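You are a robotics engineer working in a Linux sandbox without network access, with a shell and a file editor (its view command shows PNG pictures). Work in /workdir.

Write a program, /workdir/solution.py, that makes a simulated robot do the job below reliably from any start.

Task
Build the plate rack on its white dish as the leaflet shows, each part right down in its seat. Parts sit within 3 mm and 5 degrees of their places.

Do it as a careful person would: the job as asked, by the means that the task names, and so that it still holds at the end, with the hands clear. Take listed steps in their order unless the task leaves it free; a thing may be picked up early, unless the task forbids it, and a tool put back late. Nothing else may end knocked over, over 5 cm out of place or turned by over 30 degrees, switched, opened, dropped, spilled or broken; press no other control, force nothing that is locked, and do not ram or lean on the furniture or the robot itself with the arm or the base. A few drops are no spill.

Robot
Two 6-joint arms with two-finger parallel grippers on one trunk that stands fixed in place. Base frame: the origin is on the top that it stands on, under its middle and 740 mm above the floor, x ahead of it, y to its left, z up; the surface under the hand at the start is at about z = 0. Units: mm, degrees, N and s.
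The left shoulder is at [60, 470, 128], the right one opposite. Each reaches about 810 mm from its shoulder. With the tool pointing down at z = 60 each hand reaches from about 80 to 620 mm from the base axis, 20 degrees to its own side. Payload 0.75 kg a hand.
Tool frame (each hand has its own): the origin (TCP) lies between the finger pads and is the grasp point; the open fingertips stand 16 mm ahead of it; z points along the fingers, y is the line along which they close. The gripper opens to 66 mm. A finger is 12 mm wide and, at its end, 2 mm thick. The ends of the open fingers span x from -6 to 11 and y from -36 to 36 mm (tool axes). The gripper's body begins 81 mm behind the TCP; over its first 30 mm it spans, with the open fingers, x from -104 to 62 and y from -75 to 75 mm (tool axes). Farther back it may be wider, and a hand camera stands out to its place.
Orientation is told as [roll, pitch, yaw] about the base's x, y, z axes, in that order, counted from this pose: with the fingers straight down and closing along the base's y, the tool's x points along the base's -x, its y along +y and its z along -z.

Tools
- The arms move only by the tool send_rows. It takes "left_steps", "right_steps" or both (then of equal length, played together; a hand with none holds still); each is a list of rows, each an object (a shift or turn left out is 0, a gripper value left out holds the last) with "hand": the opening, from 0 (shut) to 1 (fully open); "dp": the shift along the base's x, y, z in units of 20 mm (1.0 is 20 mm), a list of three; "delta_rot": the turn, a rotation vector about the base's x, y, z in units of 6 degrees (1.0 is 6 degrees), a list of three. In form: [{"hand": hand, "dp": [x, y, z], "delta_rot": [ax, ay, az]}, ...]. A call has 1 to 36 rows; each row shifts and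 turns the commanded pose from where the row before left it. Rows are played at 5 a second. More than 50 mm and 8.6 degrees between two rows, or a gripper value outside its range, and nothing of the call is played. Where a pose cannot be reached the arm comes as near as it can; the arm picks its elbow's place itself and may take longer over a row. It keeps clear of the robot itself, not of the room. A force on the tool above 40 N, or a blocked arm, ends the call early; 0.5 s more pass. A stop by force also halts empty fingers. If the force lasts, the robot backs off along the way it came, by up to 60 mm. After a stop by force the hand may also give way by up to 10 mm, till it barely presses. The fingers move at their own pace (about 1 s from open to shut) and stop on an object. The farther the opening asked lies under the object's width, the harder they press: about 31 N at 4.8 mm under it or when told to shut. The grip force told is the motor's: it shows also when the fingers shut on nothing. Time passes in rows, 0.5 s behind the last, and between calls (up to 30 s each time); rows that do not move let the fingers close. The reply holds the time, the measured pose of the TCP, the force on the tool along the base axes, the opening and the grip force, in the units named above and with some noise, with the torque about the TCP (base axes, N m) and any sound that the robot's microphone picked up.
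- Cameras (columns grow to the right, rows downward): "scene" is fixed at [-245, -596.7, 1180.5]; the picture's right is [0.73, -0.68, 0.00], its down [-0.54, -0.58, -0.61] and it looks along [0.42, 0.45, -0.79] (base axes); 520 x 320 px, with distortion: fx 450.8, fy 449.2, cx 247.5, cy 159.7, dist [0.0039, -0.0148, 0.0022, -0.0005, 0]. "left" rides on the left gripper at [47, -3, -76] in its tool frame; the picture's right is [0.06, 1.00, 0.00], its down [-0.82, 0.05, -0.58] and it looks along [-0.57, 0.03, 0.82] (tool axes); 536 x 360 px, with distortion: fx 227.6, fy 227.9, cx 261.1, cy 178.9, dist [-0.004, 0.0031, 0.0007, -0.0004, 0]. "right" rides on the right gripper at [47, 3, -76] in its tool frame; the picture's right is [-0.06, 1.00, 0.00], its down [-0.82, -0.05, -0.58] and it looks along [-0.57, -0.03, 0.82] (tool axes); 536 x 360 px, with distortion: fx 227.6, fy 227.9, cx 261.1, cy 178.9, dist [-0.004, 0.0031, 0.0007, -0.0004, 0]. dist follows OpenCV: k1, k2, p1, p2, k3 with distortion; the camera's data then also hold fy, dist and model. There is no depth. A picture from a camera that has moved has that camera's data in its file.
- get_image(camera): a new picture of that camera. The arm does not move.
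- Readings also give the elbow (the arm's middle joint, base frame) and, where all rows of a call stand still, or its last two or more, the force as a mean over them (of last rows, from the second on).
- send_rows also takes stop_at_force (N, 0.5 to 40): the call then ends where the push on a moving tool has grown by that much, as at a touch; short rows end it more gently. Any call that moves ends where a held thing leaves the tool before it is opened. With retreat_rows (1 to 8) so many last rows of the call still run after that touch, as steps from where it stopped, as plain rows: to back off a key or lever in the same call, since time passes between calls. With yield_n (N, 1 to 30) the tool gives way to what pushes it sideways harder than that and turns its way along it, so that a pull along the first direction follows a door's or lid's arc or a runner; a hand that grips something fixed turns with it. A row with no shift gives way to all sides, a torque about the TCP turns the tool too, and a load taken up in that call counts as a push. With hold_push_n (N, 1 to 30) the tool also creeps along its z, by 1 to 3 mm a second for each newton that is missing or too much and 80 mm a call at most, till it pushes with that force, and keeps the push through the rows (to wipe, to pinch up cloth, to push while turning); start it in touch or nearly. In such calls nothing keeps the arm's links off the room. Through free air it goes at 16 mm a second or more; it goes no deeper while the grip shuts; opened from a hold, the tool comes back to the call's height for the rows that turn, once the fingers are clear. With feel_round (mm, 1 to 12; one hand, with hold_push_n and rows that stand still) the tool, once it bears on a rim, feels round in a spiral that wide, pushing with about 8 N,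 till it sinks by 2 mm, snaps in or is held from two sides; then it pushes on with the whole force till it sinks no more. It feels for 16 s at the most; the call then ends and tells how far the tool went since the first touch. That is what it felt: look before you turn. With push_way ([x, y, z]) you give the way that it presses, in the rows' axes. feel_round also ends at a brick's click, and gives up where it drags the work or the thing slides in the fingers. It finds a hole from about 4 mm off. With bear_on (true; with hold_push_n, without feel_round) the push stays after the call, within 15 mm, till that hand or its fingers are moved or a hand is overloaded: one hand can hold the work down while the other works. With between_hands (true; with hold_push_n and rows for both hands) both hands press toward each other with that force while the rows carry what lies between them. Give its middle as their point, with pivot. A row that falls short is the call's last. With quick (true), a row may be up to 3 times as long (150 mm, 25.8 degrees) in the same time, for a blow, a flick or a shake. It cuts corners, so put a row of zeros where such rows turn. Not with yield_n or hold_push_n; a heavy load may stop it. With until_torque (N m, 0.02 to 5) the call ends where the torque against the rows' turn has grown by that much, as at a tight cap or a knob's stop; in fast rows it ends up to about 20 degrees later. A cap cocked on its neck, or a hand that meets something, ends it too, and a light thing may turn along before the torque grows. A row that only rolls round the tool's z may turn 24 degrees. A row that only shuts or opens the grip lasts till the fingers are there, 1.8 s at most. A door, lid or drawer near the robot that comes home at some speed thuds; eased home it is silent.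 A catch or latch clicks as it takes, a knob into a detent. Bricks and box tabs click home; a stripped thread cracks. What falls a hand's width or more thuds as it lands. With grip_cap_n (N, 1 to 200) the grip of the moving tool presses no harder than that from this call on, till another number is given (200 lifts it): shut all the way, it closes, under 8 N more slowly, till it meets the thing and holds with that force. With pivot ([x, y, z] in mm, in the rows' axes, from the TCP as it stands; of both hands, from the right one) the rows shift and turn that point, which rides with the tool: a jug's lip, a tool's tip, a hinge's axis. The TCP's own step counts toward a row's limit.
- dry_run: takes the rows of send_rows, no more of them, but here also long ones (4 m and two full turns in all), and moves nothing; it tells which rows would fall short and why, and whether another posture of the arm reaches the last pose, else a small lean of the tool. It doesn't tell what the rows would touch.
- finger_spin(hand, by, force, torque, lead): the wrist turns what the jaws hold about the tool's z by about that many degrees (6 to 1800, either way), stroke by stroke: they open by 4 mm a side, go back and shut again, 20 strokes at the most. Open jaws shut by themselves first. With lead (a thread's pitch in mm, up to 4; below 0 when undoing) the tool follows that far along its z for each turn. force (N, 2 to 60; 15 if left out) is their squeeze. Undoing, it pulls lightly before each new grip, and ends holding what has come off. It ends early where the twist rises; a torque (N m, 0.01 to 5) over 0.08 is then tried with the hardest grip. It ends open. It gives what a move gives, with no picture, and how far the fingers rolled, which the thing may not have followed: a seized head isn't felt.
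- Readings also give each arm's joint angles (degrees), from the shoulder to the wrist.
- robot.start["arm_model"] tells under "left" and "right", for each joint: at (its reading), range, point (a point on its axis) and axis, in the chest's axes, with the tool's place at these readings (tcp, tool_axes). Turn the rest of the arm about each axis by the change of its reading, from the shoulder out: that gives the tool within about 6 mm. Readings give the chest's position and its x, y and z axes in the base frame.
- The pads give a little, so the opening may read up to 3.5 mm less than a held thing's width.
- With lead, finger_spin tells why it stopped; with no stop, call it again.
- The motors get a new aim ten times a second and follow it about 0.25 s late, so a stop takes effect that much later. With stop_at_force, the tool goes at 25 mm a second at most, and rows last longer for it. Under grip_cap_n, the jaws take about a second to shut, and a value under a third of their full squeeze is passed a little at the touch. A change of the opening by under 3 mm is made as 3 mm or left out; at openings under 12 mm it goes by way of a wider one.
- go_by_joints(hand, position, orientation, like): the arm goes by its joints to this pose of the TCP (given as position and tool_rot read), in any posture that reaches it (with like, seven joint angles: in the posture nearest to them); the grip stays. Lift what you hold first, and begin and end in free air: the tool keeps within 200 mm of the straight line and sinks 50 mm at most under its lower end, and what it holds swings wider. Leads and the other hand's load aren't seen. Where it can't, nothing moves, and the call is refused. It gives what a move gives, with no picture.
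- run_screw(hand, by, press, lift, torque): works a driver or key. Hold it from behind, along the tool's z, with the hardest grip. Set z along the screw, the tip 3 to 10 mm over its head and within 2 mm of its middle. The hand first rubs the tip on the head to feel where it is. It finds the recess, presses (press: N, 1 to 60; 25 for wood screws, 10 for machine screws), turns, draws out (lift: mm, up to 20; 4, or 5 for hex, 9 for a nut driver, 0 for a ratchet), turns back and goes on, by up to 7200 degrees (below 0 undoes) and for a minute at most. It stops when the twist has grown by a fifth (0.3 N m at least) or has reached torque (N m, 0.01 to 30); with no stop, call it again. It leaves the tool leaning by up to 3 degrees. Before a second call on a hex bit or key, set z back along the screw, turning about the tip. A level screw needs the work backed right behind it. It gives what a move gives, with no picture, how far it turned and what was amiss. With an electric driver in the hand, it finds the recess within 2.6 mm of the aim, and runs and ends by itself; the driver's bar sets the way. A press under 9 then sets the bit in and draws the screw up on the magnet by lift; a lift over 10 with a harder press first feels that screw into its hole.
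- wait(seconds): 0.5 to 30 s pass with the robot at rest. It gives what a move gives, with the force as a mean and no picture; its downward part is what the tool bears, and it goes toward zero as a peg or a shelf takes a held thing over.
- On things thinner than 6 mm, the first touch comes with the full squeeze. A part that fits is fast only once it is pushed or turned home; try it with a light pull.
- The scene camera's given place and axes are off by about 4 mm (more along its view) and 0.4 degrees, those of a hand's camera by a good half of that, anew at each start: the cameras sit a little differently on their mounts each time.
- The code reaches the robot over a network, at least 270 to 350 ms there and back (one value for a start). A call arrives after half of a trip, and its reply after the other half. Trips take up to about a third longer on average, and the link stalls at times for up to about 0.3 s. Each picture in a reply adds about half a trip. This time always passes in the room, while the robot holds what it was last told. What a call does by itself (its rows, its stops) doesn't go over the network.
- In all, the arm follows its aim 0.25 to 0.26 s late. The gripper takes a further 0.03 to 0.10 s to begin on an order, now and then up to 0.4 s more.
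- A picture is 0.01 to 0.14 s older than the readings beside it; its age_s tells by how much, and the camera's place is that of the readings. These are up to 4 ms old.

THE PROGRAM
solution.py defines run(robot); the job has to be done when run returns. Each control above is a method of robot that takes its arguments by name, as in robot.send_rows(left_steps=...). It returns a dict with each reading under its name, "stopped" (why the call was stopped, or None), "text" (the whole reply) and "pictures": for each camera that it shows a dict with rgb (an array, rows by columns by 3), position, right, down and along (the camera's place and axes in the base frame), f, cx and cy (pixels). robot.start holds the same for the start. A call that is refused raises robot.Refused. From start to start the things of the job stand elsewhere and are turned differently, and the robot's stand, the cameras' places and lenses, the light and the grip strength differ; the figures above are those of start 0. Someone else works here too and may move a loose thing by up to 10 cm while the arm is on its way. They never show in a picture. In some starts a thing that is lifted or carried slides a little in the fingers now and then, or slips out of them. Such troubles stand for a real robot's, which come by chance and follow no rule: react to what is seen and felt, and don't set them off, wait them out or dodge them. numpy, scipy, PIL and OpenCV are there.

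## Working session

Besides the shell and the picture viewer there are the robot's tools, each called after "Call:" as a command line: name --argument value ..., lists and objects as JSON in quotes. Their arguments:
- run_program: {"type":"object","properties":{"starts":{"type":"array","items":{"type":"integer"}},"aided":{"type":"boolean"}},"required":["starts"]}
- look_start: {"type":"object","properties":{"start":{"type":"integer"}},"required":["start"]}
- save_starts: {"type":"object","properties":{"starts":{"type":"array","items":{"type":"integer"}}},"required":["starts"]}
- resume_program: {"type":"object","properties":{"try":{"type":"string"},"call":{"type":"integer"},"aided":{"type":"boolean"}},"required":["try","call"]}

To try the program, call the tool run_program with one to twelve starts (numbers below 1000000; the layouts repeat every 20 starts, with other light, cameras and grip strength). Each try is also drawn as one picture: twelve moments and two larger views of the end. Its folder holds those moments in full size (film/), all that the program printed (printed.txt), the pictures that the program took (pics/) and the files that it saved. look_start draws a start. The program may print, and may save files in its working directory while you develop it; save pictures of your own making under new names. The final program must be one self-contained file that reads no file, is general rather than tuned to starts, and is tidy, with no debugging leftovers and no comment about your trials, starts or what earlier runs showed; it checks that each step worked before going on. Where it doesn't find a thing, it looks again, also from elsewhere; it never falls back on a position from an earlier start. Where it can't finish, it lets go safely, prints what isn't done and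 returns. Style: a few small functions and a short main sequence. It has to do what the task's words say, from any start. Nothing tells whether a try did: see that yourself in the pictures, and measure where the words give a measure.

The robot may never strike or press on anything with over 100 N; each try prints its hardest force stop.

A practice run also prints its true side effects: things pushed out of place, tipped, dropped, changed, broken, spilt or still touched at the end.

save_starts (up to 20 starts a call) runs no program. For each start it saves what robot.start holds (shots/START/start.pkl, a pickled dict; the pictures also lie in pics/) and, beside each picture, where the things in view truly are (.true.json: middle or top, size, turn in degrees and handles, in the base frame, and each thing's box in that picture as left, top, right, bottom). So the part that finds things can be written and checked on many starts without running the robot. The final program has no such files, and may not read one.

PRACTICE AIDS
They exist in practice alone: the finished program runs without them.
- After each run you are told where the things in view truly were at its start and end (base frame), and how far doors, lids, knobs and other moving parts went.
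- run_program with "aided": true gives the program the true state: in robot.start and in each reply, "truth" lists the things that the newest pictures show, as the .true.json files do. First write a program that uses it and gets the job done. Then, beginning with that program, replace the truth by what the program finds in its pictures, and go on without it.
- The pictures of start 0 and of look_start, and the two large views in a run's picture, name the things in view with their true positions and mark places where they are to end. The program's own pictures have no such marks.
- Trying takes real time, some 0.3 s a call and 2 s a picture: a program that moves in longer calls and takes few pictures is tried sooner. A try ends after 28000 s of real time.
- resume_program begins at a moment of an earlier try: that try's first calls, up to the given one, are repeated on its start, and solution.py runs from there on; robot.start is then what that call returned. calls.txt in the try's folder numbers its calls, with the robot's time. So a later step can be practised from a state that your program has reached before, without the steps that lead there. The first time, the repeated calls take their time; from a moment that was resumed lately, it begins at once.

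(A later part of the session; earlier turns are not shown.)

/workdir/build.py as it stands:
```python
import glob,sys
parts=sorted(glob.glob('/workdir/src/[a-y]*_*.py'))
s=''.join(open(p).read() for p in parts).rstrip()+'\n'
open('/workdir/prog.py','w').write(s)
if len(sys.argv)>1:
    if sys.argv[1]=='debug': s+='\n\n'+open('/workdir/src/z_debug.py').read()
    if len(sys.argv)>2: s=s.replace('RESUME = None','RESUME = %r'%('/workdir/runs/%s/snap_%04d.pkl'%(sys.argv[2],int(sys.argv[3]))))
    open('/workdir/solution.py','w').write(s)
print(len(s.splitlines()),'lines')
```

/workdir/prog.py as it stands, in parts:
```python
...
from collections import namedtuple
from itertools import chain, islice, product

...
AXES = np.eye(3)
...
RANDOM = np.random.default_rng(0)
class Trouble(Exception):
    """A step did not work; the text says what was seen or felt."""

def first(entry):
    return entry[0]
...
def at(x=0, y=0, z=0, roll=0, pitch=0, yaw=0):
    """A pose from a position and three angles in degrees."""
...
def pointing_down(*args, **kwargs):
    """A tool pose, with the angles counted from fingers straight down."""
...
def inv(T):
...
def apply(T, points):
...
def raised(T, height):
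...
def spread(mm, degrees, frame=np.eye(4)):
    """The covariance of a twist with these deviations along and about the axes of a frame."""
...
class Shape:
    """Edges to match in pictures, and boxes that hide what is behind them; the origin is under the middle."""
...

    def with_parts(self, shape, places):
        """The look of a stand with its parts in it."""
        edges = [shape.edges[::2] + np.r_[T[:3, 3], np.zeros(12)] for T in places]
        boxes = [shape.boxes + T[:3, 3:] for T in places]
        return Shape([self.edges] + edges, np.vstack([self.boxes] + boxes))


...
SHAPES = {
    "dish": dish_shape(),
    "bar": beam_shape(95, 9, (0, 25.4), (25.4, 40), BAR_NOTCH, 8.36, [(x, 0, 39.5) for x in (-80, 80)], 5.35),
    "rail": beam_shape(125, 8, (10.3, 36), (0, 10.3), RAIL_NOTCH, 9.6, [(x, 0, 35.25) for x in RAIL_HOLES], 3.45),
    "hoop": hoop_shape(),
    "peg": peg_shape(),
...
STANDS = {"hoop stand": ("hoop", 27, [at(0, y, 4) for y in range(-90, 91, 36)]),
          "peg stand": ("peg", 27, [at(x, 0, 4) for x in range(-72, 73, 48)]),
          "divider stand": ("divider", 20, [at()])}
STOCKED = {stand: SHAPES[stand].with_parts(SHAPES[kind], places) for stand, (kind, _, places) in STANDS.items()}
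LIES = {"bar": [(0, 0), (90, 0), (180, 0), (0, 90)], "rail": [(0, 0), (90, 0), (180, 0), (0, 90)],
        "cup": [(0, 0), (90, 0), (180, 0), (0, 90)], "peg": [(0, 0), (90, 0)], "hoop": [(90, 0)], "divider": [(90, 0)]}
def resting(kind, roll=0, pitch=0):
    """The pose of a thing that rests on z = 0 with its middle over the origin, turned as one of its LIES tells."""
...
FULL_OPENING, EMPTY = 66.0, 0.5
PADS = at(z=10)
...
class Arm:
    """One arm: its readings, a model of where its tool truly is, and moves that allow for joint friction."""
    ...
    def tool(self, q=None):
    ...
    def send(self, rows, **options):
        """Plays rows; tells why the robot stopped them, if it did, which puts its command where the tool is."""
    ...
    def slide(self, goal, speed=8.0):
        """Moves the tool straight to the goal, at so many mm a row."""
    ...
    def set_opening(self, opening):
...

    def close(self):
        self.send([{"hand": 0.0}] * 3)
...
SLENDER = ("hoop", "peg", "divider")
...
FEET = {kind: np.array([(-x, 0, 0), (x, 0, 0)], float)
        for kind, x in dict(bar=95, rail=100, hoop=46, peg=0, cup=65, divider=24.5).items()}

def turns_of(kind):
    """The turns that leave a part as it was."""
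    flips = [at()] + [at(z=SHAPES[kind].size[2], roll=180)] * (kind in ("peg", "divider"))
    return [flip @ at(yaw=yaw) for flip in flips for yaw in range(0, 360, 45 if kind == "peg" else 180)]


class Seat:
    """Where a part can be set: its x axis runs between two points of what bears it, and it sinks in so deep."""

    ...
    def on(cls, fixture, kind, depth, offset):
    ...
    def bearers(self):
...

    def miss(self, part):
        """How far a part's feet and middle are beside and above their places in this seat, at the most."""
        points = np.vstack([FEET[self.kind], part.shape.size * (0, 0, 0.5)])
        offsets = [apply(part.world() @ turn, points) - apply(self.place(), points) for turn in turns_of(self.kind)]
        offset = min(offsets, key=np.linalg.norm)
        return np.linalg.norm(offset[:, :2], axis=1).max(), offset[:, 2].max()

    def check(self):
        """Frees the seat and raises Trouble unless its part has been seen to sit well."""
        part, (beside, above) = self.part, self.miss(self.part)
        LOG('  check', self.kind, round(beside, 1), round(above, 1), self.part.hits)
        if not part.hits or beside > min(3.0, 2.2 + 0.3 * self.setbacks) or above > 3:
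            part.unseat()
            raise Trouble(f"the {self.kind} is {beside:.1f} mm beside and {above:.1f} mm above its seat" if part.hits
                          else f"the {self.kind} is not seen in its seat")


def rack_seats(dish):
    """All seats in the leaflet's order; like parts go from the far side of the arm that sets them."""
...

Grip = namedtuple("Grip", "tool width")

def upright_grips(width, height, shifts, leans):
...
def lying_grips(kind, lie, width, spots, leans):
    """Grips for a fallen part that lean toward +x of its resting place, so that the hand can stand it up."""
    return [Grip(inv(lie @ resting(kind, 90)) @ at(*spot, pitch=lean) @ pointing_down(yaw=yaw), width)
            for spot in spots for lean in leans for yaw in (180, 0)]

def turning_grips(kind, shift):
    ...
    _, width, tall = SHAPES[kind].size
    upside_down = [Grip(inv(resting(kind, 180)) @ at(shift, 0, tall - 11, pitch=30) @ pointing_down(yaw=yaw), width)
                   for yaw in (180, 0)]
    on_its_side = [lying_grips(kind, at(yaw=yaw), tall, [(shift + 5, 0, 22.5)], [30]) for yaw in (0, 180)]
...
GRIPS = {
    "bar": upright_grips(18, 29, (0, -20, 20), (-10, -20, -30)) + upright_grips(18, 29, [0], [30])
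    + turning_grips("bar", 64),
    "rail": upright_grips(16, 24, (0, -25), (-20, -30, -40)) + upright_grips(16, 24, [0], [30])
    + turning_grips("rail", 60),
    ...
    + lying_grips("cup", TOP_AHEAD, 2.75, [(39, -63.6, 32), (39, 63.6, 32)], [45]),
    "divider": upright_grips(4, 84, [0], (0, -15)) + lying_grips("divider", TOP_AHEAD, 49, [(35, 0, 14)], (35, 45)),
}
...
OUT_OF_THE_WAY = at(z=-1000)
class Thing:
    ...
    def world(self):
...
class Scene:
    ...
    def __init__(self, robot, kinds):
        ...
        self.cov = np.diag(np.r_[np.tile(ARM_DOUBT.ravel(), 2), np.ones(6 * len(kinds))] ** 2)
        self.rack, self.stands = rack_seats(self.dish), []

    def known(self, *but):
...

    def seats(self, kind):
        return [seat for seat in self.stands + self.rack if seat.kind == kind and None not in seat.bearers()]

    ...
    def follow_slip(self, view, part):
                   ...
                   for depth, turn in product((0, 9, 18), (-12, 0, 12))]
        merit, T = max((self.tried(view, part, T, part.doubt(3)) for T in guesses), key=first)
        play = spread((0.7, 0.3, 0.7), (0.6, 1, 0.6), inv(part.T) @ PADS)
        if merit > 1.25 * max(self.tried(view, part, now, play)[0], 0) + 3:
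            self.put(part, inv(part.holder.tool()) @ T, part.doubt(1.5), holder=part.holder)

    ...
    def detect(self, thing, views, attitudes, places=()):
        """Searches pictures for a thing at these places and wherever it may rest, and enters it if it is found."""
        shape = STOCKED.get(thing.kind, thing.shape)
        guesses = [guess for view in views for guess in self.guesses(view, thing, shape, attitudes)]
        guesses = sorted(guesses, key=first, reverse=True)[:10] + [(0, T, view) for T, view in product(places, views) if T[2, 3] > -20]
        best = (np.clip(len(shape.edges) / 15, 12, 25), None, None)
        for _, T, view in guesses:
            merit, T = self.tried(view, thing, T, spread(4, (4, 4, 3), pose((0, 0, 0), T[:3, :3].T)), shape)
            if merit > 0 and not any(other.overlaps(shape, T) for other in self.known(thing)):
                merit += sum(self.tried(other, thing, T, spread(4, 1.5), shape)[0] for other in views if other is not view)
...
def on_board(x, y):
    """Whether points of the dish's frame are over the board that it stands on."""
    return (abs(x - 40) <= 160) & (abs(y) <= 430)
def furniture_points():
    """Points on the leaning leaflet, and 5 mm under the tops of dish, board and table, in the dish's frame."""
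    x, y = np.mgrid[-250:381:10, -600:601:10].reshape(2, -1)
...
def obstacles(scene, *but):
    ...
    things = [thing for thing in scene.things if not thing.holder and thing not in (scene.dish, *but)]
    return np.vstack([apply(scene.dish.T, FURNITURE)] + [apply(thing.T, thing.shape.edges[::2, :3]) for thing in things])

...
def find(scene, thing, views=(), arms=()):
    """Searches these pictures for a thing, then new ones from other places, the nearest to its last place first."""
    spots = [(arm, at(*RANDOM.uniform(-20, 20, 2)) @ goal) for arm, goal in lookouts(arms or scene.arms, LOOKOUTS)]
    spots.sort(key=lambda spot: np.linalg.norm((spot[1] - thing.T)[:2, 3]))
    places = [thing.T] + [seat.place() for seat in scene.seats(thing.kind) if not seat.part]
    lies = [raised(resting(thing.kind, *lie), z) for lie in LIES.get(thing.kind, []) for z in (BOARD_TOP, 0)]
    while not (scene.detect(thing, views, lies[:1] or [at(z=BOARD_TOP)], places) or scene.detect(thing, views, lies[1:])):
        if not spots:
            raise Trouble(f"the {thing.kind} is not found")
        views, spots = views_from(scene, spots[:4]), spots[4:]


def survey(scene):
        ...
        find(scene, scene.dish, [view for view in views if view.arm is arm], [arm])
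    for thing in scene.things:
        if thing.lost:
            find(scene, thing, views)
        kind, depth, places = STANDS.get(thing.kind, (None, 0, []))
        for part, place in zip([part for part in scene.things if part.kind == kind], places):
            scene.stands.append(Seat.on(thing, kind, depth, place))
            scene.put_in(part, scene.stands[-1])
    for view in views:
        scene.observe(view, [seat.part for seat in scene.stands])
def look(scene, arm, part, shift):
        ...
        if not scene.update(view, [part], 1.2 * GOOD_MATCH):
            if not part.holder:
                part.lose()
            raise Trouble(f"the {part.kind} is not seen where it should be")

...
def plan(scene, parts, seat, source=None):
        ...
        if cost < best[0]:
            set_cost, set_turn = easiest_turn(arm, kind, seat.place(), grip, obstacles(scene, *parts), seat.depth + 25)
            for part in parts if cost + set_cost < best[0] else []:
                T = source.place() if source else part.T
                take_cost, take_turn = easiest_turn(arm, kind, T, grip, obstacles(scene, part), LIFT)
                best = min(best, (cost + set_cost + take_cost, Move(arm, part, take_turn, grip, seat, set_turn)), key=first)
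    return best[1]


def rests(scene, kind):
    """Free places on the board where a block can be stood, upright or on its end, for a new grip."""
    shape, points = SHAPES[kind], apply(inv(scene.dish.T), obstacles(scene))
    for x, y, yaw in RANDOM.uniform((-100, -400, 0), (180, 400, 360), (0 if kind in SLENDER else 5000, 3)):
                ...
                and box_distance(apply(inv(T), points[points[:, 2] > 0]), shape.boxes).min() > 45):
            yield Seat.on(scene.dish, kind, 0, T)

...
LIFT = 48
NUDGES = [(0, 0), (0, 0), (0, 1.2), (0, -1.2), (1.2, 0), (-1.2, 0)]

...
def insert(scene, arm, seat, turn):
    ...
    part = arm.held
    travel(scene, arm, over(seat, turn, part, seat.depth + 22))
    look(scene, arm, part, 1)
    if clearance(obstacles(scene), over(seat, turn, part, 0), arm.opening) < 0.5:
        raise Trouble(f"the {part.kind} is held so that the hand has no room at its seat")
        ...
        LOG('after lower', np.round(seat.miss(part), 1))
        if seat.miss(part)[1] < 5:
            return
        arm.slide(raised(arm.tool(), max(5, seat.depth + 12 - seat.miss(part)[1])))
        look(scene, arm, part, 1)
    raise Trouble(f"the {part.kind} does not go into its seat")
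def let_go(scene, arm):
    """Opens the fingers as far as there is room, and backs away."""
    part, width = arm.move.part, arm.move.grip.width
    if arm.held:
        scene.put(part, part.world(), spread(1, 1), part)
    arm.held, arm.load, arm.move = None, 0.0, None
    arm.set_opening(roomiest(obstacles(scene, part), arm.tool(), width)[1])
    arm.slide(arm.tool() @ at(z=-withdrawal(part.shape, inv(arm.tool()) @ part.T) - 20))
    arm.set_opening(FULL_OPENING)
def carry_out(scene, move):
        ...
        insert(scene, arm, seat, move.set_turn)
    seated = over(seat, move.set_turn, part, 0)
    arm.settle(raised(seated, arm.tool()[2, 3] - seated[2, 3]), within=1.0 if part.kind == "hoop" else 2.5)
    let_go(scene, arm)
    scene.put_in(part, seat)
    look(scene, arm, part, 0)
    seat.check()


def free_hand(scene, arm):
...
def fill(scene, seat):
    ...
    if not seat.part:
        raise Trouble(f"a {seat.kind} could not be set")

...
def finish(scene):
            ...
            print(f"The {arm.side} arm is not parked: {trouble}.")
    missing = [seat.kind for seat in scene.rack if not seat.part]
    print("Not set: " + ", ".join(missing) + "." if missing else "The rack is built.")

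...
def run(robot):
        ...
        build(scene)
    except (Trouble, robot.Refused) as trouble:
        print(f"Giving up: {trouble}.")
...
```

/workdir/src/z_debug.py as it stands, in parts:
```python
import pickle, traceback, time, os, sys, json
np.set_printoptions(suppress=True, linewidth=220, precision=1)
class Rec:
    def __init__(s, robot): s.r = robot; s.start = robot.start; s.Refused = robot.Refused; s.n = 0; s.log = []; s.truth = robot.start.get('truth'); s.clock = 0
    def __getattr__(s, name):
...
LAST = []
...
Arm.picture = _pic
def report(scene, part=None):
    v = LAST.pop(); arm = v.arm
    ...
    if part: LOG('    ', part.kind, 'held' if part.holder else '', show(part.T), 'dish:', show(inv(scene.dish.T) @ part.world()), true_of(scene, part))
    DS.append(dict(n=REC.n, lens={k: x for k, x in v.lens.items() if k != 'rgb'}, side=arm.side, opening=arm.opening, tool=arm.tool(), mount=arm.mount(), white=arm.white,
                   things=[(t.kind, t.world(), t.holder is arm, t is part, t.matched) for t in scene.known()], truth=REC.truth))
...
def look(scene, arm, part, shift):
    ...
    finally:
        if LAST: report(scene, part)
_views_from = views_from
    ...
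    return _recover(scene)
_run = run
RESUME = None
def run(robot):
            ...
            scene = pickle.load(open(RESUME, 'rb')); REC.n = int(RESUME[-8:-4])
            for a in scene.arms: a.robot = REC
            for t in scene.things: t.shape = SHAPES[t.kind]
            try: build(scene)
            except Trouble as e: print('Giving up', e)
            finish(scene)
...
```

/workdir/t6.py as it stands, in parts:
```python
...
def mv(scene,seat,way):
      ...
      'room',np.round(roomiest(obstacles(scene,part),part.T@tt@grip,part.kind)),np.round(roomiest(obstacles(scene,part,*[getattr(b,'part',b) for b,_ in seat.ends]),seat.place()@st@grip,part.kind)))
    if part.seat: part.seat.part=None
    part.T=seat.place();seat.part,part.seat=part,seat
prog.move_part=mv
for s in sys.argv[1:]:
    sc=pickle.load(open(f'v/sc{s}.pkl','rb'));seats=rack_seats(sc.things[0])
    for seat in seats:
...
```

```bash
cd /workdir && export OMP_NUM_THREADS=1 && python - <<'E'
from sub import sub
# seats
sub('''    def miss(self, part):
        """How far a part's feet and middle are beside and above their places in this seat, at the most."""
        points = np.vstack([FEET[self.kind], part.shape.size * (0, 0, 0.5)])
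        offsets = [apply(part.world() @ turn, points) - apply(self.place(), points) for turn in turns_of(self.kind)]
        offset = min(offsets, key=np.linalg.norm)
        return np.linalg.norm(offset[:, :2], axis=1).max(), offset[:, 2].max()
''','''    def fixture(self):
        bearer = self.bearers()[0]
        return bearer.seat.fixture() if bearer.seat else bearer

    def turn_for(self, part):
        """Of the ways round that a part can have in this seat, the nearest to the one that it has now."""
        return min(turns_of(self.kind), key=lambda turn: np.linalg.norm((self.place() @ turn - part.world())[:3, :3]))

    def miss(self, part):
        """How far a part's feet and middle are beside and above their places in this seat, at the most."""
        points = np.vstack([FEET[self.kind], part.shape.size * (0, 0, 0.5)])
        offsets = apply(part.world(), points) - apply(self.place() @ self.turn_for(part), points)
        return np.linalg.norm(offsets[:, :2], axis=1).max(), offsets[:, 2].max()
''')
sub('''        if not part.hits or beside > min(3.0, 2.2 + 0.3 * self.setbacks) or above > 3:
            part.unseat()
            raise Trouble(f"the {self.kind} is {beside:.1f} mm beside and {above:.1f} mm above its seat" if part.hits
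                          else f"the {self.kind} is not seen in its seat")
''','''        lean, slack = np.degrees(np.arccos(min(1, abs(part.T[2, 2])))), 0.4 * self.setbacks
        if not part.hits or max(beside, above) > 2.8 + slack or lean > (1.5 if self.kind == "hoop" else 4) + slack:
            part.unseat()
            raise Trouble(f"the {self.kind} is {max(beside, above):.1f} mm and {lean:.1f} degrees off its seat"
                          if part.hits else f"the {self.kind} is not seen in its seat")
''')
sub("LOG('  check', self.kind, round(beside, 1), round(above, 1), self.part.hits)","LOG('  check', self.kind, round(beside, 1), round(above, 1), self.part.hits, 'lean', round(np.degrees(np.arccos(min(1, abs(part.T[2, 2])))), 1))")
sub('''Grip = namedtuple("Grip", "tool width")''','''Grip = namedtuple("Grip", "tool width for_fallen", defaults=[False])''')
sub('''@ pointing_down(yaw=yaw), width)
            for spot in spots''','''@ pointing_down(yaw=yaw), width, True)
            for spot in spots''')
sub('''    upside_down = [Grip(inv(resting(kind, 180)) @ at(shift, 0, tall - 11, pitch=30) @ pointing_down(yaw=yaw), width)
                   for yaw in (180, 0)]''','''    spot = inv(resting(kind, 180)) @ at(shift, 0, tall - 11, pitch=30)
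    upside_down = [Grip(spot @ pointing_down(yaw=yaw), width, True) for yaw in (180, 0)]''')
sub('upright_grips(4, 84, [0], (0, -15))','upright_grips(4, 91, [0], (0, -15))')
sub('''                T = source.place() if source else part.T
                take_cost, take_turn = easiest_turn(arm, kind, T, grip, obstacles(scene, part), LIFT)
                best = min(best, (cost + set_cost + take_cost, Move(arm, part, take_turn, grip, seat, set_turn)), key=first)
''','''                T = source.place() if source else part.T
                if not (grip.for_fallen and upright(kind, T)):
                    take_cost, take_turn = easiest_turn(arm, kind, T, grip, obstacles(scene, part), LIFT)
                    move = Move(arm, part, take_turn, grip, seat, set_turn)
                    best = min(best, (cost + set_cost + take_cost, move), key=first)
''')
sub('''class Seat:
''','''def upright(kind, T):
    return max((T @ turn)[2, 2] for turn in turns_of(kind)) > 0.9


class Seat:
''')
# scene
sub('''        merit, T = max((self.tried(view, part, T, part.doubt(3)) for T in guesses), key=first)
        play = spread((0.7, 0.3, 0.7), (0.6, 1, 0.6), inv(part.T) @ PADS)
        if merit > 1.25 * max(self.tried(view, part, now, play)[0], 0) + 3:
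''','''        fits = [self.tried(view, part, T, part.doubt(3)) for T in guesses]
        merit, T = max([(0, now)] + [fit for fit in fits if (fit[1] @ inv(now) @ pads - pads)[2, 3] < 2], key=first)
        play = spread((0.7, 0.3, 0.7), (0.6, 1, 0.6), inv(part.T) @ PADS)
        if merit > 1.25 * max(self.tried(view, part, now, play)[0], 0) + 3:
''')
sub('''        guesses = sorted(guesses, key=first, reverse=True)[:10] + [(0, T, view) for T, view in product(places, views) if T[2, 3] > -20]
        best = (np.clip(len(shape.edges) / 15, 12, 25), None, None)
''','''        guesses = sorted(guesses, key=first, reverse=True)[:10] + list(product([0], places, views))
        rivals = self.known(thing, *[bearer for seat in self.seats(thing.kind) for bearer in seat.bearers()])
        best = (12 if thing.kind in SLENDER else 40, None, None)
''')
sub('''other.overlaps(shape, T) for other in self.known(thing)):''','''other.overlaps(shape, T) for other in rivals):''')
sub('''    places = [thing.T] + [seat.place() for seat in scene.seats(thing.kind) if not seat.part]
''','''    places = [thing.T] + [seat.place() for seat in scene.seats(thing.kind) if not seat.part]
    places = [T for T in places if T[2, 3] > -20]
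''')
sub('''        self.rack, self.stands = rack_seats(self.dish), []
''','''        self.rack, self.stands, self.board = rack_seats(self.dish), [], OUT_OF_THE_WAY
        for stand in self.things:
            kind, depth, places = STANDS.get(stand.kind, (None, 0, []))
            for part, place in zip([part for part in self.things if part.kind == kind], places):
                part.seat = Seat.on(stand, kind, depth, place)
                part.seat.part = part
                self.stands.append(part.seat)
''')
sub('''    def seats(self, kind):
''','''    def borne_by(self, fixture):
        """The parts that sit in a fixture, or in those parts, from the lowest up."""
        return [seat.part for seat in self.stands + self.rack if seat.part and seat.fixture() is fixture]

    def lose_if_gone(self, fixture):
        """Raises Trouble if the last picture should have shown much of a fixture and its parts, but did not."""
        group = [fixture] + self.borne_by(fixture)
        if sum(thing.samples * (-2 if thing.matched else 1) for thing in group) > 100:
            for thing in group:
                thing.lost = True
            raise Trouble(f"the {fixture.kind} is not seen where it was")

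    def seats(self, kind):
''')
sub('''np.vstack([apply(scene.dish.T, FURNITURE)] + [apply(thing.T, thing.shape.edges[::2, :3]) for thing in things])''','''np.vstack([apply(scene.board, FURNITURE)] + [apply(thing.T, thing.shape.edges[::2, :3]) for thing in things])''')
sub('''"""Whether points of the dish's frame are over the board that it stands on."""''','''"""Whether points are over the board, whose frame is that of the dish as it first stands on it."""''')
sub('''dish, board and table, in the dish's frame."""''','''dish, board and table, in the board's frame."""''')
sub('''apply(inv(scene.dish.T), obstacles(scene))''','''apply(inv(scene.board), obstacles(scene))''')
sub('''            yield Seat.on(scene.dish, kind, 0, T)''','''            yield Seat.on(scene.dish, kind, 0, inv(scene.dish.T) @ scene.board @ T)''')
sub('''    spots = [(arm, at(*RANDOM.uniform(-20, 20, 2)) @ goal) for arm, goal in lookouts(arms or scene.arms, LOOKOUTS)]
    spots.sort(key=lambda spot: np.linalg.norm((spot[1] - thing.T)[:2, 3]))
''','''    spots = sorted(lookouts(arms or scene.arms, LOOKOUTS), key=lambda spot: np.linalg.norm((spot[1] - thing.T)[:2, 3]))
    spots = [(arm, at(*RANDOM.uniform(-25, 25, 2)) @ goal) for arm, goal in spots * 3]
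''')
sub('''            raise Trouble(f"the {thing.kind} is not found")
        views, spots = views_from(scene, spots[:4]), spots[4:]
''','''            raise Impasse(f"the {thing.kind} is not found")
        views, spots = views_from(scene, spots[:4]), spots[4:]
    for part in scene.borne_by(thing):
        scene.put_in(part, part.seat)
''')
sub('''    for thing in scene.things:
        if thing.lost:
            find(scene, thing, views)
        kind, depth, places = STANDS.get(thing.kind, (None, 0, []))
        for part, place in zip([part for part in scene.things if part.kind == kind], places):
            scene.stands.append(Seat.on(thing, kind, depth, place))
            scene.put_in(part, scene.stands[-1])
''','''    scene.board = scene.dish.T
    for thing in scene.things:
        if thing.lost:
            find(scene, thing, views)
''')
sub('''def first(entry):''','''class Impasse(Exception):
    """The job cannot be finished; the text says why."""


def first(entry):''')
sub('''            if not part.holder:
                part.lose()
''','''            if part.seat:
                scene.lose_if_gone(part.seat.fixture())
            if not part.holder:
                part.lose()
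''')
# skills
sub('''NUDGES = [(0, 0), (0, 0), (0, 1.2), (0, -1.2), (1.2, 0), (-1.2, 0)]''','''NUDGES = [(0, 0), (0, 0), (0, 1.2), (0, -1.2), (1.5, 0.6), (-1.5, -0.6), (1.5, -1.2), (-1.5, 1.2)]''')
sub('''    travel(scene, arm, over(seat, turn, part, seat.depth + 22))
    look(scene, arm, part, 1)
''','''    travel(scene, arm, over(seat, turn, part, seat.overlook()))
    look(scene, arm, part, 1)
    if seat in scene.rack:
        scene.lose_if_gone(scene.dish)
''')
sub('''    def fixture(self):''','''    def overlook(self):
        """The height from which the camera sees this seat past a held part."""
        return self.depth + 22 if self.kind in SLENDER else 85

    def fixture(self):''')
sub('obstacles(scene, *parts), seat.depth + 25)','obstacles(scene, *parts), seat.overlook())')
sub('''        if seat.miss(part)[1] < 5:
            return
        arm.slide(raised(arm.tool(), max(5, seat.depth + 12 - seat.miss(part)[1])))
''','''        if seat.miss(part)[1] < max(5, seat.depth / 4):
            return
        arm.slide(raised(arm.tool(), max(5, seat.depth + 12 - seat.miss(part)[1])))
        scene.drift(arm, 0, 2.5)
''')
sub('''    part, width = arm.move.part, arm.move.grip.width
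    if arm.held:
        scene.put(part, part.world(), spread(1, 1), part)
''','''    part, width = arm.move.part, arm.move.grip.width
    if arm.held:
        scene.put(part, part.world(), spread(1, 1), part)
        if part.kind == "hoop":
            arm.ease_grip()
''')
sub('''    def close(self):''','''    def ease_grip(self):
        """Opens the fingers just enough for a part to come to rest between them."""
        self.set_opening(self.opening + 3.4)

    def close(self):''')
sub('''    seated = over(seat, move.set_turn, part, 0)
''','''    seated = over(seat, seat.turn_for(part), part, 0)
''')
sub('''    look(scene, arm, part, 0)
    seat.check()
''','''    look(scene, arm, part, 0)
    if seat in scene.rack:
        seat.check()
''')
sub('''        raise Trouble(f"a {seat.kind} could not be set")''','''        raise Impasse(f"a {seat.kind} could not be set")''')
sub('''    missing = [seat.kind for seat in scene.rack if not seat.part]
    print("Not set: " + ", ".join(missing) + "." if missing else "The rack is built.")''','''    undone = [seat.kind for seat in scene.rack if not seat.part or seat.part.lost or max(seat.miss(seat.part)) > 3]
    print("Not in its seat: " + ", ".join(undone) + "." if undone else "The rack is built.")''')
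sub("    except (Trouble, robot.Refused) as trouble:","    except (Trouble, Impasse, robot.Refused) as trouble:")
sub('''            except Trouble as e: print('Giving up', e)''','''            except (Trouble, Impasse) as e: print('Giving up', e)''')
sub('''np.set_printoptions(suppress=True, linewidth=220, precision=1)
class Rec''','''np.set_printoptions(suppress=True, linewidth=220, precision=1)
import warnings; warnings.filterwarnings('ignore', 'Gimbal')
class Rec''')
sub('''def report(scene, part=None):''','''def report(scene, part=None, shift=0):''')
sub('''DS.append(dict(n=REC.n, ''','''DS.append(dict(n=REC.n, shift=shift, ''')
sub('''if LAST: report(scene, part)''','''if LAST: report(scene, part, shift)''')
E
python build.py; cat u1.py u2.py
```

```text
1547 lines
from viz import *
import prog,pickle,sys,time,types,json,os
NAMES = dict(bar='cross bar', rail='long rail', hoop='plate hoop', peg='glass peg', cup='cutlery cup', divider='cup divider')
def setup(s):
    L=pickle.load(open(f'runs/008_start{s}/log.pkl','rb'))
    sc=Scene(types.SimpleNamespace(start=L[0]),THINGS);A=dict(zip(('left','right'),sc.arms));views=[]
    for e in L[1:]:
        a=A[e['side']];a.q=e['q'];a.opening=e['opening'];views.append(View(e['pic'],a))
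    return sc,[v for k,v in enumerate(views) if k%9 in (0,1,2,3,4,5)]
def truth(s): return json.load(open(f'shots/{s}/pics/000_scene.true.json'))['things']
def errors(sc,s):
    tr=truth(s);D=at(305.6,-.7,16)@inv(sc.things[0].T);o={}
    for t in sc.known():
        if t.kind in NAMES:
            c=apply(D@t.world(),t.shape.size*(0,0,.5));o.setdefault(t.kind,[]).append(min((c-x['centre'] for x in tr if x['name']==NAMES[t.kind]),key=np.linalg.norm))
    return ' '.join('%s %s'%(k,' '.join('%.1f,%.1f,%.1f'%tuple(e) for e in (v if k in('bar','rail') else [np.mean(v,0)])))+('(%.1f)'%np.abs(v-np.mean(v,0)).max() if len(v)>2 else '') for k,v in o.items())
if __name__=='__main__':
  for s in map(int,sys.argv[1:]):
    sc,views=setup(s)
    def vf(scene,spots):
        if len(spots)==12: return views
        print('   more views asked');return views
    prog.views_from=vf
    if os.environ.get('V'): prog.LOG=lambda *a: print(*[show(x) if getattr(x,'shape',0)==(4,4) else x for x in a])
    t0=time.time();survey(sc);print('start',s,round(time.time()-t0),'lost',[t.kind for t in sc.things if t.lost],errors(sc,s),flush=True)
    for t in sc.things:
        if t.kind=='bar': print('   bar',show(t.T))
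    pickle.dump(sc,open(f'v/sc{s}.pkl','wb'))
from viz import *
import pickle,sys,time,prog
def mv(scene,move):
    arm,part,seat=move.arm,move.part,move.seat;grip=move.grip.tool
    a,b=part.T@move.take_turn@grip,seat.place()@move.set_turn@grip
    q1=arm.solve(a);q2=arm.solve(b)
    print('  ',seat.kind,scene.rack.index(seat) if seat in scene.rack else 'rest',arm.side,'grip',[g is move.grip for g in GRIPS[seat.kind]].index(True),'from',show(a@at(pitch=180)).round(),'to',show(b@at(pitch=180)).round(),np.degrees(q1).round(),np.degrees(q2).round(),
      'room',np.round(roomiest(obstacles(scene,part),a,move.grip.width)),np.round(roomiest(obstacles(scene,part),b,move.grip.width)),round(time.time()-T0[0],1));T0[0]=time.time()
    part.unseat();part.T=seat.place();seat.part,part.seat=part,seat
prog.carry_out=mv
T0=[time.time()]
if __name__=='__main__':
  for s in sys.argv[1:]:
    sc=pickle.load(open(f'v/sc{s}.pkl','rb'));print(s)
    for seat in sc.rack: fill(sc,seat)
```

```bash
cd /workdir && export OMP_NUM_THREADS=1 && python - <<'E'
from sub import sub
import re
sub('''    def with_parts(self, shape, places):
        """The look of a stand with its parts in it."""
        edges = [shape.edges[::2] + np.r_[T[:3, 3], np.zeros(12)] for T in places]
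        boxes = [shape.boxes + T[:3, 3:] for T in places]
        return Shape([self.edges] + edges, np.vstack([self.boxes] + boxes))
''','''    def plus(self, other, T):
        """This shape together with another at a pose that is square to its axes."""
        edges = other.edges[::2] @ block_diag(*[T[:3, :3].T] * 4, AXES) + np.r_[T[:3, 3], np.zeros(12)]
        boxes = np.sort(T[:3, :3] @ other.boxes + T[:3, 3:])
        return Shape([self.edges, edges], np.vstack([self.boxes, boxes]))
''')
sub('''STOCKED = {stand: SHAPES[stand].with_parts(SHAPES[kind], places) for stand, (kind, _, places) in STANDS.items()}
''','')
sub('''        shape = STOCKED.get(thing.kind, thing.shape)
''','''        shape = thing.shape
        for part in self.borne_by(thing):
            shape = shape.plus(part.shape, inv(thing.T) @ part.seat.place())
''')
sub('''def turns_of(kind):
    """The turns that leave a part as it was."""
    flips = [at()] + [at(z=SHAPES[kind].size[2], roll=180)] * (kind in ("peg", "divider"))
    return [flip @ at(yaw=yaw) for flip in flips for yaw in range(0, 360, 45 if kind == "peg" else 180)]
''','''@lru_cache
def turns_of(kind):
    """The turns that leave a part as it was."""
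    flips = [at()] + [at(z=SHAPES[kind].size[2], roll=180)] * (kind in ("peg", "divider"))
    return [flip @ at(yaw=yaw) for flip in flips for yaw in range(0, 360, 45 if kind == "peg" else 180)]
''')
sub('from itertools import','from functools import lru_cache\nfrom itertools import')
sub('''            for a in scene.arms: a.robot = REC
''','''            for a in scene.arms: a.robot = REC
            if not hasattr(scene, 'board'): scene.board = scene.dish.T
''')
sub('''_run = run
''','''_ease = Arm.ease_grip; VAR = [0]
def _eg(arm):
    VAR[0] += 1
    if VAR[0] % 2:
        arm.send([{"hand": 0.0}] * 3, grip_cap_n=1); o = arm.opening
        arm.send([{"hand": (arm.opening + 3.2) / FULL_OPENING}] * 2, grip_cap_n=200); LOG('ease B', o, arm.opening)
    else: _ease(arm); LOG('ease A', arm.opening)
Arm.ease_grip = _eg
_run = run
''')
E
python --version; python build.py; for s in 0 7 10 12 14 19; do (V=1 python -W ignore u1.py $s > v/u1_$s.txt 2>&1; python -W ignore u2.py $s > v/u2_$s.txt 2>&1) & done; wait; grep -h -e start -e more -e Error v/u1_*.txt; for s in 0 14; do grep guess v/u1_$s.txt | awk '{k=$2; if($3=="stand")k=k" "$3; m=($3=="stand")?$5:$4; printf "%s:%s ", k, m} END{print ""}'; done; cut -c1-150 v/u2_7.txt; grep -c . v/u2_*.txt
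```

```text
Python 3.13.15
1550 lines
Still running in the background as job /tmp/bash_jobs.1000/8e345ccf4008 (pid 6713).
```

```bash
nproc; cd /workdir; ps aux | grep "u[12].py" | head; wc -l v/u1_*.txt v/u2_*.txt; tail -3 v/u1_0.txt
```

```text
2
   88 v/u1_0.txt
   92 v/u1_10.txt
   86 v/u1_12.txt
   91 v/u1_14.txt
   81 v/u1_19.txt
   93 v/u1_7.txt
   19 v/u2_0.txt
   19 v/u2_10.txt
   19 v/u2_12.txt
   20 v/u2_14.txt
   19 v/u2_19.txt
    0 v/u2_7.txt
  627 total
start 0 331 lost [] cup -0.7,-1.2,-0.2 divider -0.6,-1.4,0.0 rail 0.5,-1.0,0.3 0.5,-1.1,-0.0 bar 1.0,0.6,1.0 -0.1,0.3,0.4 hoop -0.8,0.5,0.5(1.1) peg 0.2,-1.5,0.1(0.2)
   bar [479.9 361.4  17.   -0.9  -0.3  74.6]
   bar [380.4 429.4  16.6   0.6  -9.3 -91.4]
```

```bash
cd /workdir; grep -h -e start -e more -e Error v/u1_*.txt; for s in 0 14; do grep guess v/u1_$s.txt | awk '{k=$2; if($3=="stand")k=k" "$3; m=($3=="stand")?$5:$4; printf "%s:%s ", k, m} END{print ""}'; done; cut -c1-150 v/u2_14.txt; grep bar v/u1_7.txt | tail -4; python - <<'E'
import json
for x in json.load(open('/workdir/shots/7/pics/000_scene.true.json'))['things']:
    if x['name'] in('cross bar','long rail'): print(x['name'],x['centre'],x['yaw'])
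E
```

```text
start 0 331 lost [] cup -0.7,-1.2,-0.2 divider -0.6,-1.4,0.0 rail 0.5,-1.0,0.3 0.5,-1.1,-0.0 bar 1.0,0.6,1.0 -0.1,0.3,0.4 hoop -0.8,0.5,0.5(1.1) peg 0.2,-1.5,0.1(0.2)
start 10 341 lost [] cup -0.8,-0.7,-1.2 divider -1.1,-0.8,0.1 rail 0.4,-0.8,0.0 0.6,-0.7,0.1 bar 0.4,0.7,0.2 0.8,0.5,0.2 hoop -0.5,0.4,0.4(1.3) peg -0.1,-0.9,0.2(0.3)
start 12 331 lost [] cup -0.3,-0.9,-0.6 divider -0.3,-1.1,0.2 rail 0.3,-1.4,0.8 0.5,-0.9,0.4 bar 0.3,-0.3,0.5 0.8,0.3,1.4 hoop -1.0,-0.3,0.4(1.3) peg 0.4,-1.1,0.0(0.2)
start 14 458 lost [] cup -0.7,-0.5,-0.8 divider -0.6,-0.7,0.1 rail 0.8,-0.9,-0.0 0.7,-0.7,0.2 bar 0.6,0.5,0.4 0.9,0.8,0.5 hoop -0.5,0.2,0.5(1.3) peg 0.3,-1.0,-0.1(0.3)
start 19 334 lost [] cup -1.5,-0.6,-1.0 divider -1.6,-1.1,-0.2 rail 0.7,-0.8,0.0 0.8,-0.6,0.3 bar 1.0,0.3,0.7 1.5,0.1,0.1 hoop 0.0,0.6,0.4(1.0) peg -0.2,-1.5,0.0(0.4)
start 7 347 lost [] cup -0.4,-0.6,-0.9 divider -1.1,-0.3,-0.0 rail 0.5,-0.6,-0.2 0.7,-0.3,-0.2 bar 0.7,0.3,0.9 0.7,0.2,1.7 hoop -0.3,0.5,0.5(2.7) peg -0.0,-1.2,0.0(0.3)
dish:280 dish:12 dish:283 dish:347 dish:351 dish:-35 dish:627 dish:637 dish:637 dish:630 dish:177 dish:556 dish:636 dish:635 dish:637 dish:628 dish:637 dish:633 dish:636 dish:633 dish:636 hoop stand:397 hoop stand:399 hoop stand:374 hoop stand:144 hoop stand:161 hoop stand:375 peg stand:285 peg stand:284 peg stand:283 peg stand:285 peg stand:127 peg stand:90 peg stand:136 peg stand:127 peg stand:87 peg stand:265 divider stand:83 divider stand:83 divider stand:-27 divider stand:-26 divider stand:18 divider stand:-15 divider stand:-14 cup:135 cup:128 cup:-44 cup:129 cup:133 rail:486 rail:252 rail:499 rail:495 rail:482 rail:147 rail:54 rail:52 rail:14 rail:486 bar:36 bar:2 bar:228 bar:52 bar:32 bar:116 bar:227 bar:109 bar:136 rail:485 rail:484 rail:488 rail:481 rail:478 rail:297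 rail:485 rail:105 rail:101 rail:134 bar:223 bar:227 bar:223 bar:225 bar:224 bar:148 bar:215 
dish:276 dish:272 dish:-26 dish:278 dish:275 dish:37 dish:567 dish:567 dish:148 dish:566 dish:566 dish:566 dish:24 dish:566 dish:564 dish:567 dish:569 dish:567 dish:567 dish:564 hoop stand:299 hoop stand:311 hoop stand:312 hoop stand:117 hoop stand:120 hoop stand:295 hoop stand:299 peg stand:262 peg stand:258 peg stand:259 peg stand:78 peg stand:115 peg stand:75 peg stand:21 peg stand:79 peg stand:119 peg stand:261 divider stand:79 divider stand:-16 divider stand:79 divider stand:-30 divider stand:-30 divider stand:-18 divider stand:78 divider stand:21 cup:129 cup:128 cup:-3 cup:-10 cup:-61 rail:477 rail:438 rail:475 rail:448 rail:462 rail:468 rail:453 rail:-40 bar:49 bar:254 bar:74 bar:103 bar:127 bar:0 bar:85 bar:253 bar:21 bar:100 rail:437 rail:146 rail:291 rail:462 rail:76 rail:80 rail:447 rail:157 rail:65 rail:106 bar:-18 bar:16 bar:-25 bar:197 bar:194 bar:197 bar:194 bar:196 bar:193 bar:197 
14
   bar 0 left grip 1 from [441. 313.  45.   0. -20. -90.] to [310. -62.  51.   0. -20.   0.] [ 14.  16. 107.  23.  55. -92.] [ 72.  48.  50. -21.  77.
   bar rest left grip 12 from [545. 448.  23.   0. -30. -87.] to [431. 372. 180.  -0.  60. 172.] [  -8.   35.   84.   30.   69. -111.] [ 21. -20. 140.
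   bar 1 left grip 2 from [443. 362. 111.   0.  60. -98.] to [309. 138.  51.  -0. -30.   0.] [ 39.  29.  92. -50.  98. -50.] [ 66.  13. 114. -40.  47.
   rail 2 right grip 0 from [451.  -2.  40.  -1. -20.  90.] to [264.  38.  62.   0. -20.  90.] [ 46.  49.  51.  14.  67. -48.] [ 65.  31.  79.   9.  5
   rail 3 right grip 3 from [497. -26.  40.  -1. -20.  90.] to [356.  13.  62.   0. -20.  90.] [ 41.  54.  42.  14.  73. -52.] [ 55.  36.  70.  12.  5
   hoop 4 left grip 0 from [294. 336. 124. -26.   0.  -0.] to [310. -33. 158. -25.   0.   0.] [ 12. -17. 132.  27.  64.  -3.] [60. 26. 69. 13. 64. 54.
   hoop 5 left grip 0 from [294. 300. 124. -25.   0.   0.] to [310.  -3. 158. -25.   0.   0.] [ 21. -15. 131.  26.  60.   5.] [58. 21. 78. 14. 62. 51.
   hoop 6 left grip 0 from [295. 373. 124. -26.   1.  -0.] to [310.  27. 158. -25.   0.   0.] [  3. -18. 133.  26.  68. -10.] [56. 16. 85. 15. 60. 48.
   hoop 7 left grip 0 from [294. 262. 125. -24.  -0.   1.] to [310.  57. 158. -25.   0.   0.] [ 29. -13. 128.  24.  57.  14.] [53. 12. 92. 16. 58. 44.
   hoop 8 left grip 0 from [294. 225. 125. -24.   0.   0.] to [310.  87. 158. -25.   0.   0.] [ 36.  -9. 124.  23.  55.  21.] [51.  7. 98. 18. 58. 41.
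   hoop 9 left grip 0 from [292. 409. 123. -26.  -1.   0.] to [310. 117. 158. -25.   0.   0.] [ -6. -19. 134.  25.  70. -18.] [ 48.   3. 103.  19.  57
   peg 13 right grip 0 from [ 456. -384.  102.   -0.  -10.    0.] to [230. -62. 124.   0. -10.  90.] [ 14.   7. 106.  -4.  58.  16.] [ 66.  13.  94.  
   peg 10 left grip 0 from [230. -62. 124.   0. -10. -45.] to [389. 138. 124.   0. -10. -45.] [74. 36. 56. -6. 80. 28.] [46. 16. 89. -1. 66. -1.] room
   peg 13 right grip 0 from [ 456. -336.  102.   -0.  -10.    0.] to [230. -62. 124.   0. -10.  90.] [ 21.   9. 103.  -6.  60.  23.] [ 66.  13.  94.  
   peg 11 left grip 0 from [230. -62. 124.   0. -10. -45.] to [229. 138. 124.   0. -10. -45.] [74. 36. 56. -6. 80. 28.] [ 65.  -0. 111.  -5.  61.  20.
   peg 12 right grip 0 from [ 456. -288.  102.   -0.  -10.   45.] to [390. -62. 124.   0. -10.  45.] [ 24.  13.  98.   3.  61. -23.] [52. 28. 69. -2. 
   peg 13 right grip 0 from [ 456. -240.  102.   -0.  -10.   45.] to [230. -62. 124.   0. -10.  90.] [ 30.  16.  93.   2.  62. -16.] [ 66.  13.  94.  
   cup 14 right grip 0 from [ 206. -334.   80.   -0.    0.   36.] to [ 310. -134.   86.    0.   -0.    0.] [ 43. -23. 142.  -1.  62.   8.] [54. 16. 95
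   divider 15 right grip 0 from [ 306. -367.  107.    3.   -0.   90.] to [ 310. -134.  116.    0.   -0.   90.] [ 22. -10. 125.   0.  70. -68.] [ 54.  
  guess bar 0.18 38 [448.4 149.1  20.   -7.2  -4.6 -94. ]
start 7 347 lost [] cup -0.4,-0.6,-0.9 divider -1.1,-0.3,-0.0 rail 0.5,-0.6,-0.2 0.7,-0.3,-0.2 bar 0.7,0.3,0.9 0.7,0.2,1.7 hoop -0.3,0.5,0.5(2.7) peg -0.0,-1.2,0.0(0.3)
   bar [420.  310.7  16.9  -0.1  -0.4  89.9]
   bar [455.8 242.6  17.7  -0.3   0.6 -90.1]
cross bar [421.0, 314.0, 36.0] -90.0
cross bar [457.0, 246.0, 36.0] 90.0
long rail [446.0, -1.0, 34.0] -90.0
long rail [492.0, -1.0, 34.0] -90.0
```

```bash
cd /workdir; kill -- -$(cat /tmp/bash_jobs.1000/8e345ccf4008/pid); export OMP_NUM_THREADS=1; timeout 100 python -u -W ignore u2.py 7 | cut -c1-250
```

```text
7
Setback: no arm can bring a bar to its seat.
Setback: no arm can bring a bar to its seat.
Setback: no arm can bring a bar to its seat.
```

```bash
cd /workdir; export OMP_NUM_THREADS=1; cat > w3.py <<'E'
from viz import *
import pickle,sys
sc=pickle.load(open('v/sc7.pkl','rb'))
seat=sc.rack[0]
parts=[t for t in sc.things if t.kind=='bar']
for t in sc.things: print(t.kind,show(t.T))
for g,grip in enumerate(GRIPS['bar'][:10]):
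  for arm in sc.arms:
    print(g,arm.side,easiest_turn(arm,'bar',seat.place(),grip,obstacles(sc,*parts),85)[0],[ (easiest_turn(arm,'bar',p.T,grip,obstacles(sc,p),48)[0],[np.round(roomiest(obstacles(sc,p),p.T@u@grip.tool,18),1) for u in turns_of('bar')]) for p in parts])
E
python -W ignore w3.py | cut -c1-200
```

```text
dish [303.8  -4.4  16.   -0.    0.   -0. ]
hoop stand [288.6 310.8  16.    0.    0.  180. ]
peg stand [ 449.3 -316.1   16.     0.     0.   -90.2]
divider stand [ 293.1 -370.1   16.     0.    -0.    89.6]
cup [ 369.8 -324.4   15.6    0.2   -0.1  -87.3]
divider [ 293.1 -369.7   16.1    3.2   -0.4   89.6]
rail [444.7  -5.3  15.8   0.1   0.2 -90.1]
bar [420.  310.7  16.9  -0.1  -0.4  89.9]
rail [491.1  -5.1  15.8  -0.8  -0.2  89.9]
bar [455.8 242.6  17.7  -0.3   0.6 -90.1]
hoop [ 288.5  401.3   17.4   -0.5   -0.  -179.8]
hoop [288.7 364.8  21.    0.3  -0.4 179.9]
hoop [289.1 329.1  18.2  -0.3  -0.6 179.7]
hoop [288.3 292.6  21.9   0.3   0.3 179.8]
hoop [288.8 256.8  21.6  -0.1  -0.6 179.8]
hoop [ 288.6  220.7   20.4   -0.2   -0.7 -179.9]
peg [ 449.6 -243.8   19.9    0.3   -0.1  -90.2]
peg [ 449.7 -292.    19.9    0.4   -0.1  -90.2]
peg [ 449.2 -340.2   20.     0.3   -0.1  -90.2]
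peg [ 449.1 -388.1   20.3    0.5   -0.1  -90.2]
0 left inf [(inf, [array([ 0.2, 26. ]), array([ 0.2, 26. ])]), (inf, [array([ 0.2, 26. ]), array([ 0.2, 26. ])])]
0 right 0.7080629636571891 [(inf, [array([ 0.2, 26. ]), array([ 0.2, 26. ])]), (inf, [array([ 0.2, 26. ]), array([ 0.2, 26. ])])]
1 left 1.7396367706349567 [(inf, [array([ 0.2, 26. ]), array([ 0., 26.])]), (inf, [array([ 0.2, 26. ]), array([ 0.2, 26. ])])]
1 right 1.0123634384881393 [(inf, [array([ 0.2, 26. ]), array([ 0., 26.])]), (inf, [array([ 0.2, 26. ]), array([ 0.2, 26. ])])]
2 left 1.5513242852912024 [(inf, [array([ 0.2, 26. ]), array([ 0., 34.])]), (inf, [array([ 0.2, 26. ]), array([ 0., 34.])])]
2 right 1.3617414681610143 [(inf, [array([ 0.2, 26. ]), array([ 0., 34.])]), (inf, [array([ 0.2, 26. ]), array([ 0., 34.])])]
3 left inf [(inf, [array([ 0.2, 26. ]), array([ 0.2, 26. ])]), (inf, [array([ 0.2, 26. ]), array([ 0.2, 26. ])])]
3 right 0.7348795516099851 [(inf, [array([ 0.2, 26. ]), array([ 0.2, 26. ])]), (inf, [array([ 0.2, 26. ]), array([ 0.2, 26. ])])]
4 left 1.5343211141097548 [(inf, [array([ 0.2, 26. ]), array([ 0.1, 26. ])]), (inf, [array([ 0.2, 26. ]), array([ 0.2, 26. ])])]
4 right 1.0435787694880783 [(inf, [array([ 0.2, 26. ]), array([ 0.1, 26. ])]), (inf, [array([ 0.2, 26. ]), array([ 0.2, 26. ])])]
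5 left 1.4116445861537001 [(inf, [array([ 0., 34.]), array([ 0.1, 26. ])]), (inf, [array([ 0.2, 26. ]), array([ 0.2, 26. ])])]
5 right 1.3894926864358488 [(inf, [array([ 0., 34.]), array([ 0.1, 26. ])]), (inf, [array([ 0.2, 26. ]), array([ 0.2, 26. ])])]
6 left inf [(inf, [array([ 0.2, 26. ]), array([ 0.2, 26. ])]), (inf, [array([ 0.2, 26. ]), array([ 0.2, 26. ])])]
6 right 0.6815859016853554 [(inf, [array([ 0.2, 26. ]), array([ 0.2, 26. ])]), (inf, [array([ 0.2, 26. ]), array([ 0.2, 26. ])])]
7 left inf [(inf, [array([ 0.2, 26. ]), array([ 0.2, 26. ])]), (inf, [array([ 0.2, 26. ]), array([ 0.2, 26. ])])]
7 right 0.9802068284764713 [(inf, [array([ 0.2, 26. ]), array([ 0.2, 26. ])]), (inf, [array([ 0.2, 26. ]), array([ 0.2, 26. ])])]
8 left 1.7236893534824276 [(inf, [array([ 0., 34.]), array([ 0., 34.])]), (inf, [array([ 0., 34.]), array([ 0.2, 26. ])])]
8 right 1.3313437806708306 [(inf, [array([ 0., 34.]), array([ 0., 34.])]), (inf, [array([ 0., 34.]), array([ 0.2, 26. ])])]
9 left 1.6346276213553534 [(inf, [array([ 0., 34.]), array([ 0.2, 26. ])]), (inf, [array([ 0., 34.]), array([ 0.2, 26. ])])]
9 right 0.830951442701263 [(inf, [array([ 0., 34.]), array([ 0.2, 26. ])]), (inf, [array([ 0., 34.]), array([ 0.2, 26. ])])]
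```

```bash
cd /workdir; export OMP_NUM_THREADS=1; python -W ignore - <<'E'
from viz import *
import pickle,sys
for s in (0,7,10,12,14,19):
    sc=pickle.load(open(f'v/sc{s}.pkl','rb'));print(show(sc.board),show(sc.dish.T))
E
grep "guess dish" v/u1_7.txt
```

```text
[306.4   1.6  16.   -0.    0.    0.4] [308.   -1.8  16.   -0.    0.    0.3]
[303.2  -5.   16.   -0.    0.    0. ] [303.8  -4.4  16.   -0.    0.   -0. ]
[305.4  -2.8  16.    0.   -0.   -0. ] [306.3  -4.2  16.    0.    0.   -0.1]
[306.2   1.1  16.   -0.   -0.    0.3] [305.1  -1.7  16.    0.    0.    0.2]
[309.5   0.4  16.   -0.    0.    0.2] [309.9  -0.9  16.   -0.    0.    0.2]
[308.4   2.   16.   -0.    0.    1. ] [309.1   2.1  16.   -0.    0.    1.2]
  guess dish 0.14 450 [318.5   0.2  -9.2   3.7  -4.5   0.8]
  guess dish 0.13 451 [318.4   0.1  -9.3   3.7  -4.5   0.8]
  guess dish 0.1 243 [325.9  33.9  21.7   6.7  -5.7   1.1]
  guess dish 0.07 95 [ 324.6   80.9    7.7   -3.1    4.5 -178.8]
  guess dish 0.07 209 [337.4  33.3   3.3   7.6  -7.5   2.5]
  guess dish 0.06 -34 [ 426.3 -163.8   12.     4.7   -1.1  -89.2]
  guess dish 0.06 8 [ 344.8 -177.6   11.7    8.2   -9.9    4. ]
  guess dish 0.06 298 [333.1  31.1   0.7   7.2  -4.7   1. ]
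  guess dish 0.04 -111 [295.   44.1   6.3  12.1  -7.7   2.8]
  guess dish 0.14 419 [298.   12.7  23.1   2.9   1.5   0.9]
  guess dish 0.13 415 [298.7  19.5  29.9   4.6  -0.2   0.2]
  guess dish 0.09 420 [297.7   4.5  23.7   2.3   0.8   1.2]
  guess dish 0.08 413 [300.   19.   30.2   4.5  -0.8  -0.3]
  guess dish 0.06 160 [ 296.8   90.6   26.9   -3.3   -1.4 -179.2]
  guess dish 0 418 [298.   12.7  23.2   2.9   1.5   0.9]
  guess dish 0 416 [300.5  13.3  33.5   2.4   0.2   0.6]
  guess dish 0 414 [298.9   3.9  29.3   0.5  -1.9   1.8]
  guess dish 0 418 [298.    4.4  23.9   2.2   0.7   1.2]
  guess dish 0 415 [300.5   3.8  31.8   2.2  -1.1  -0.3]
  guess dish 0 415 [292.6   6.5  34.2   2.1   0.9   1.3]
```

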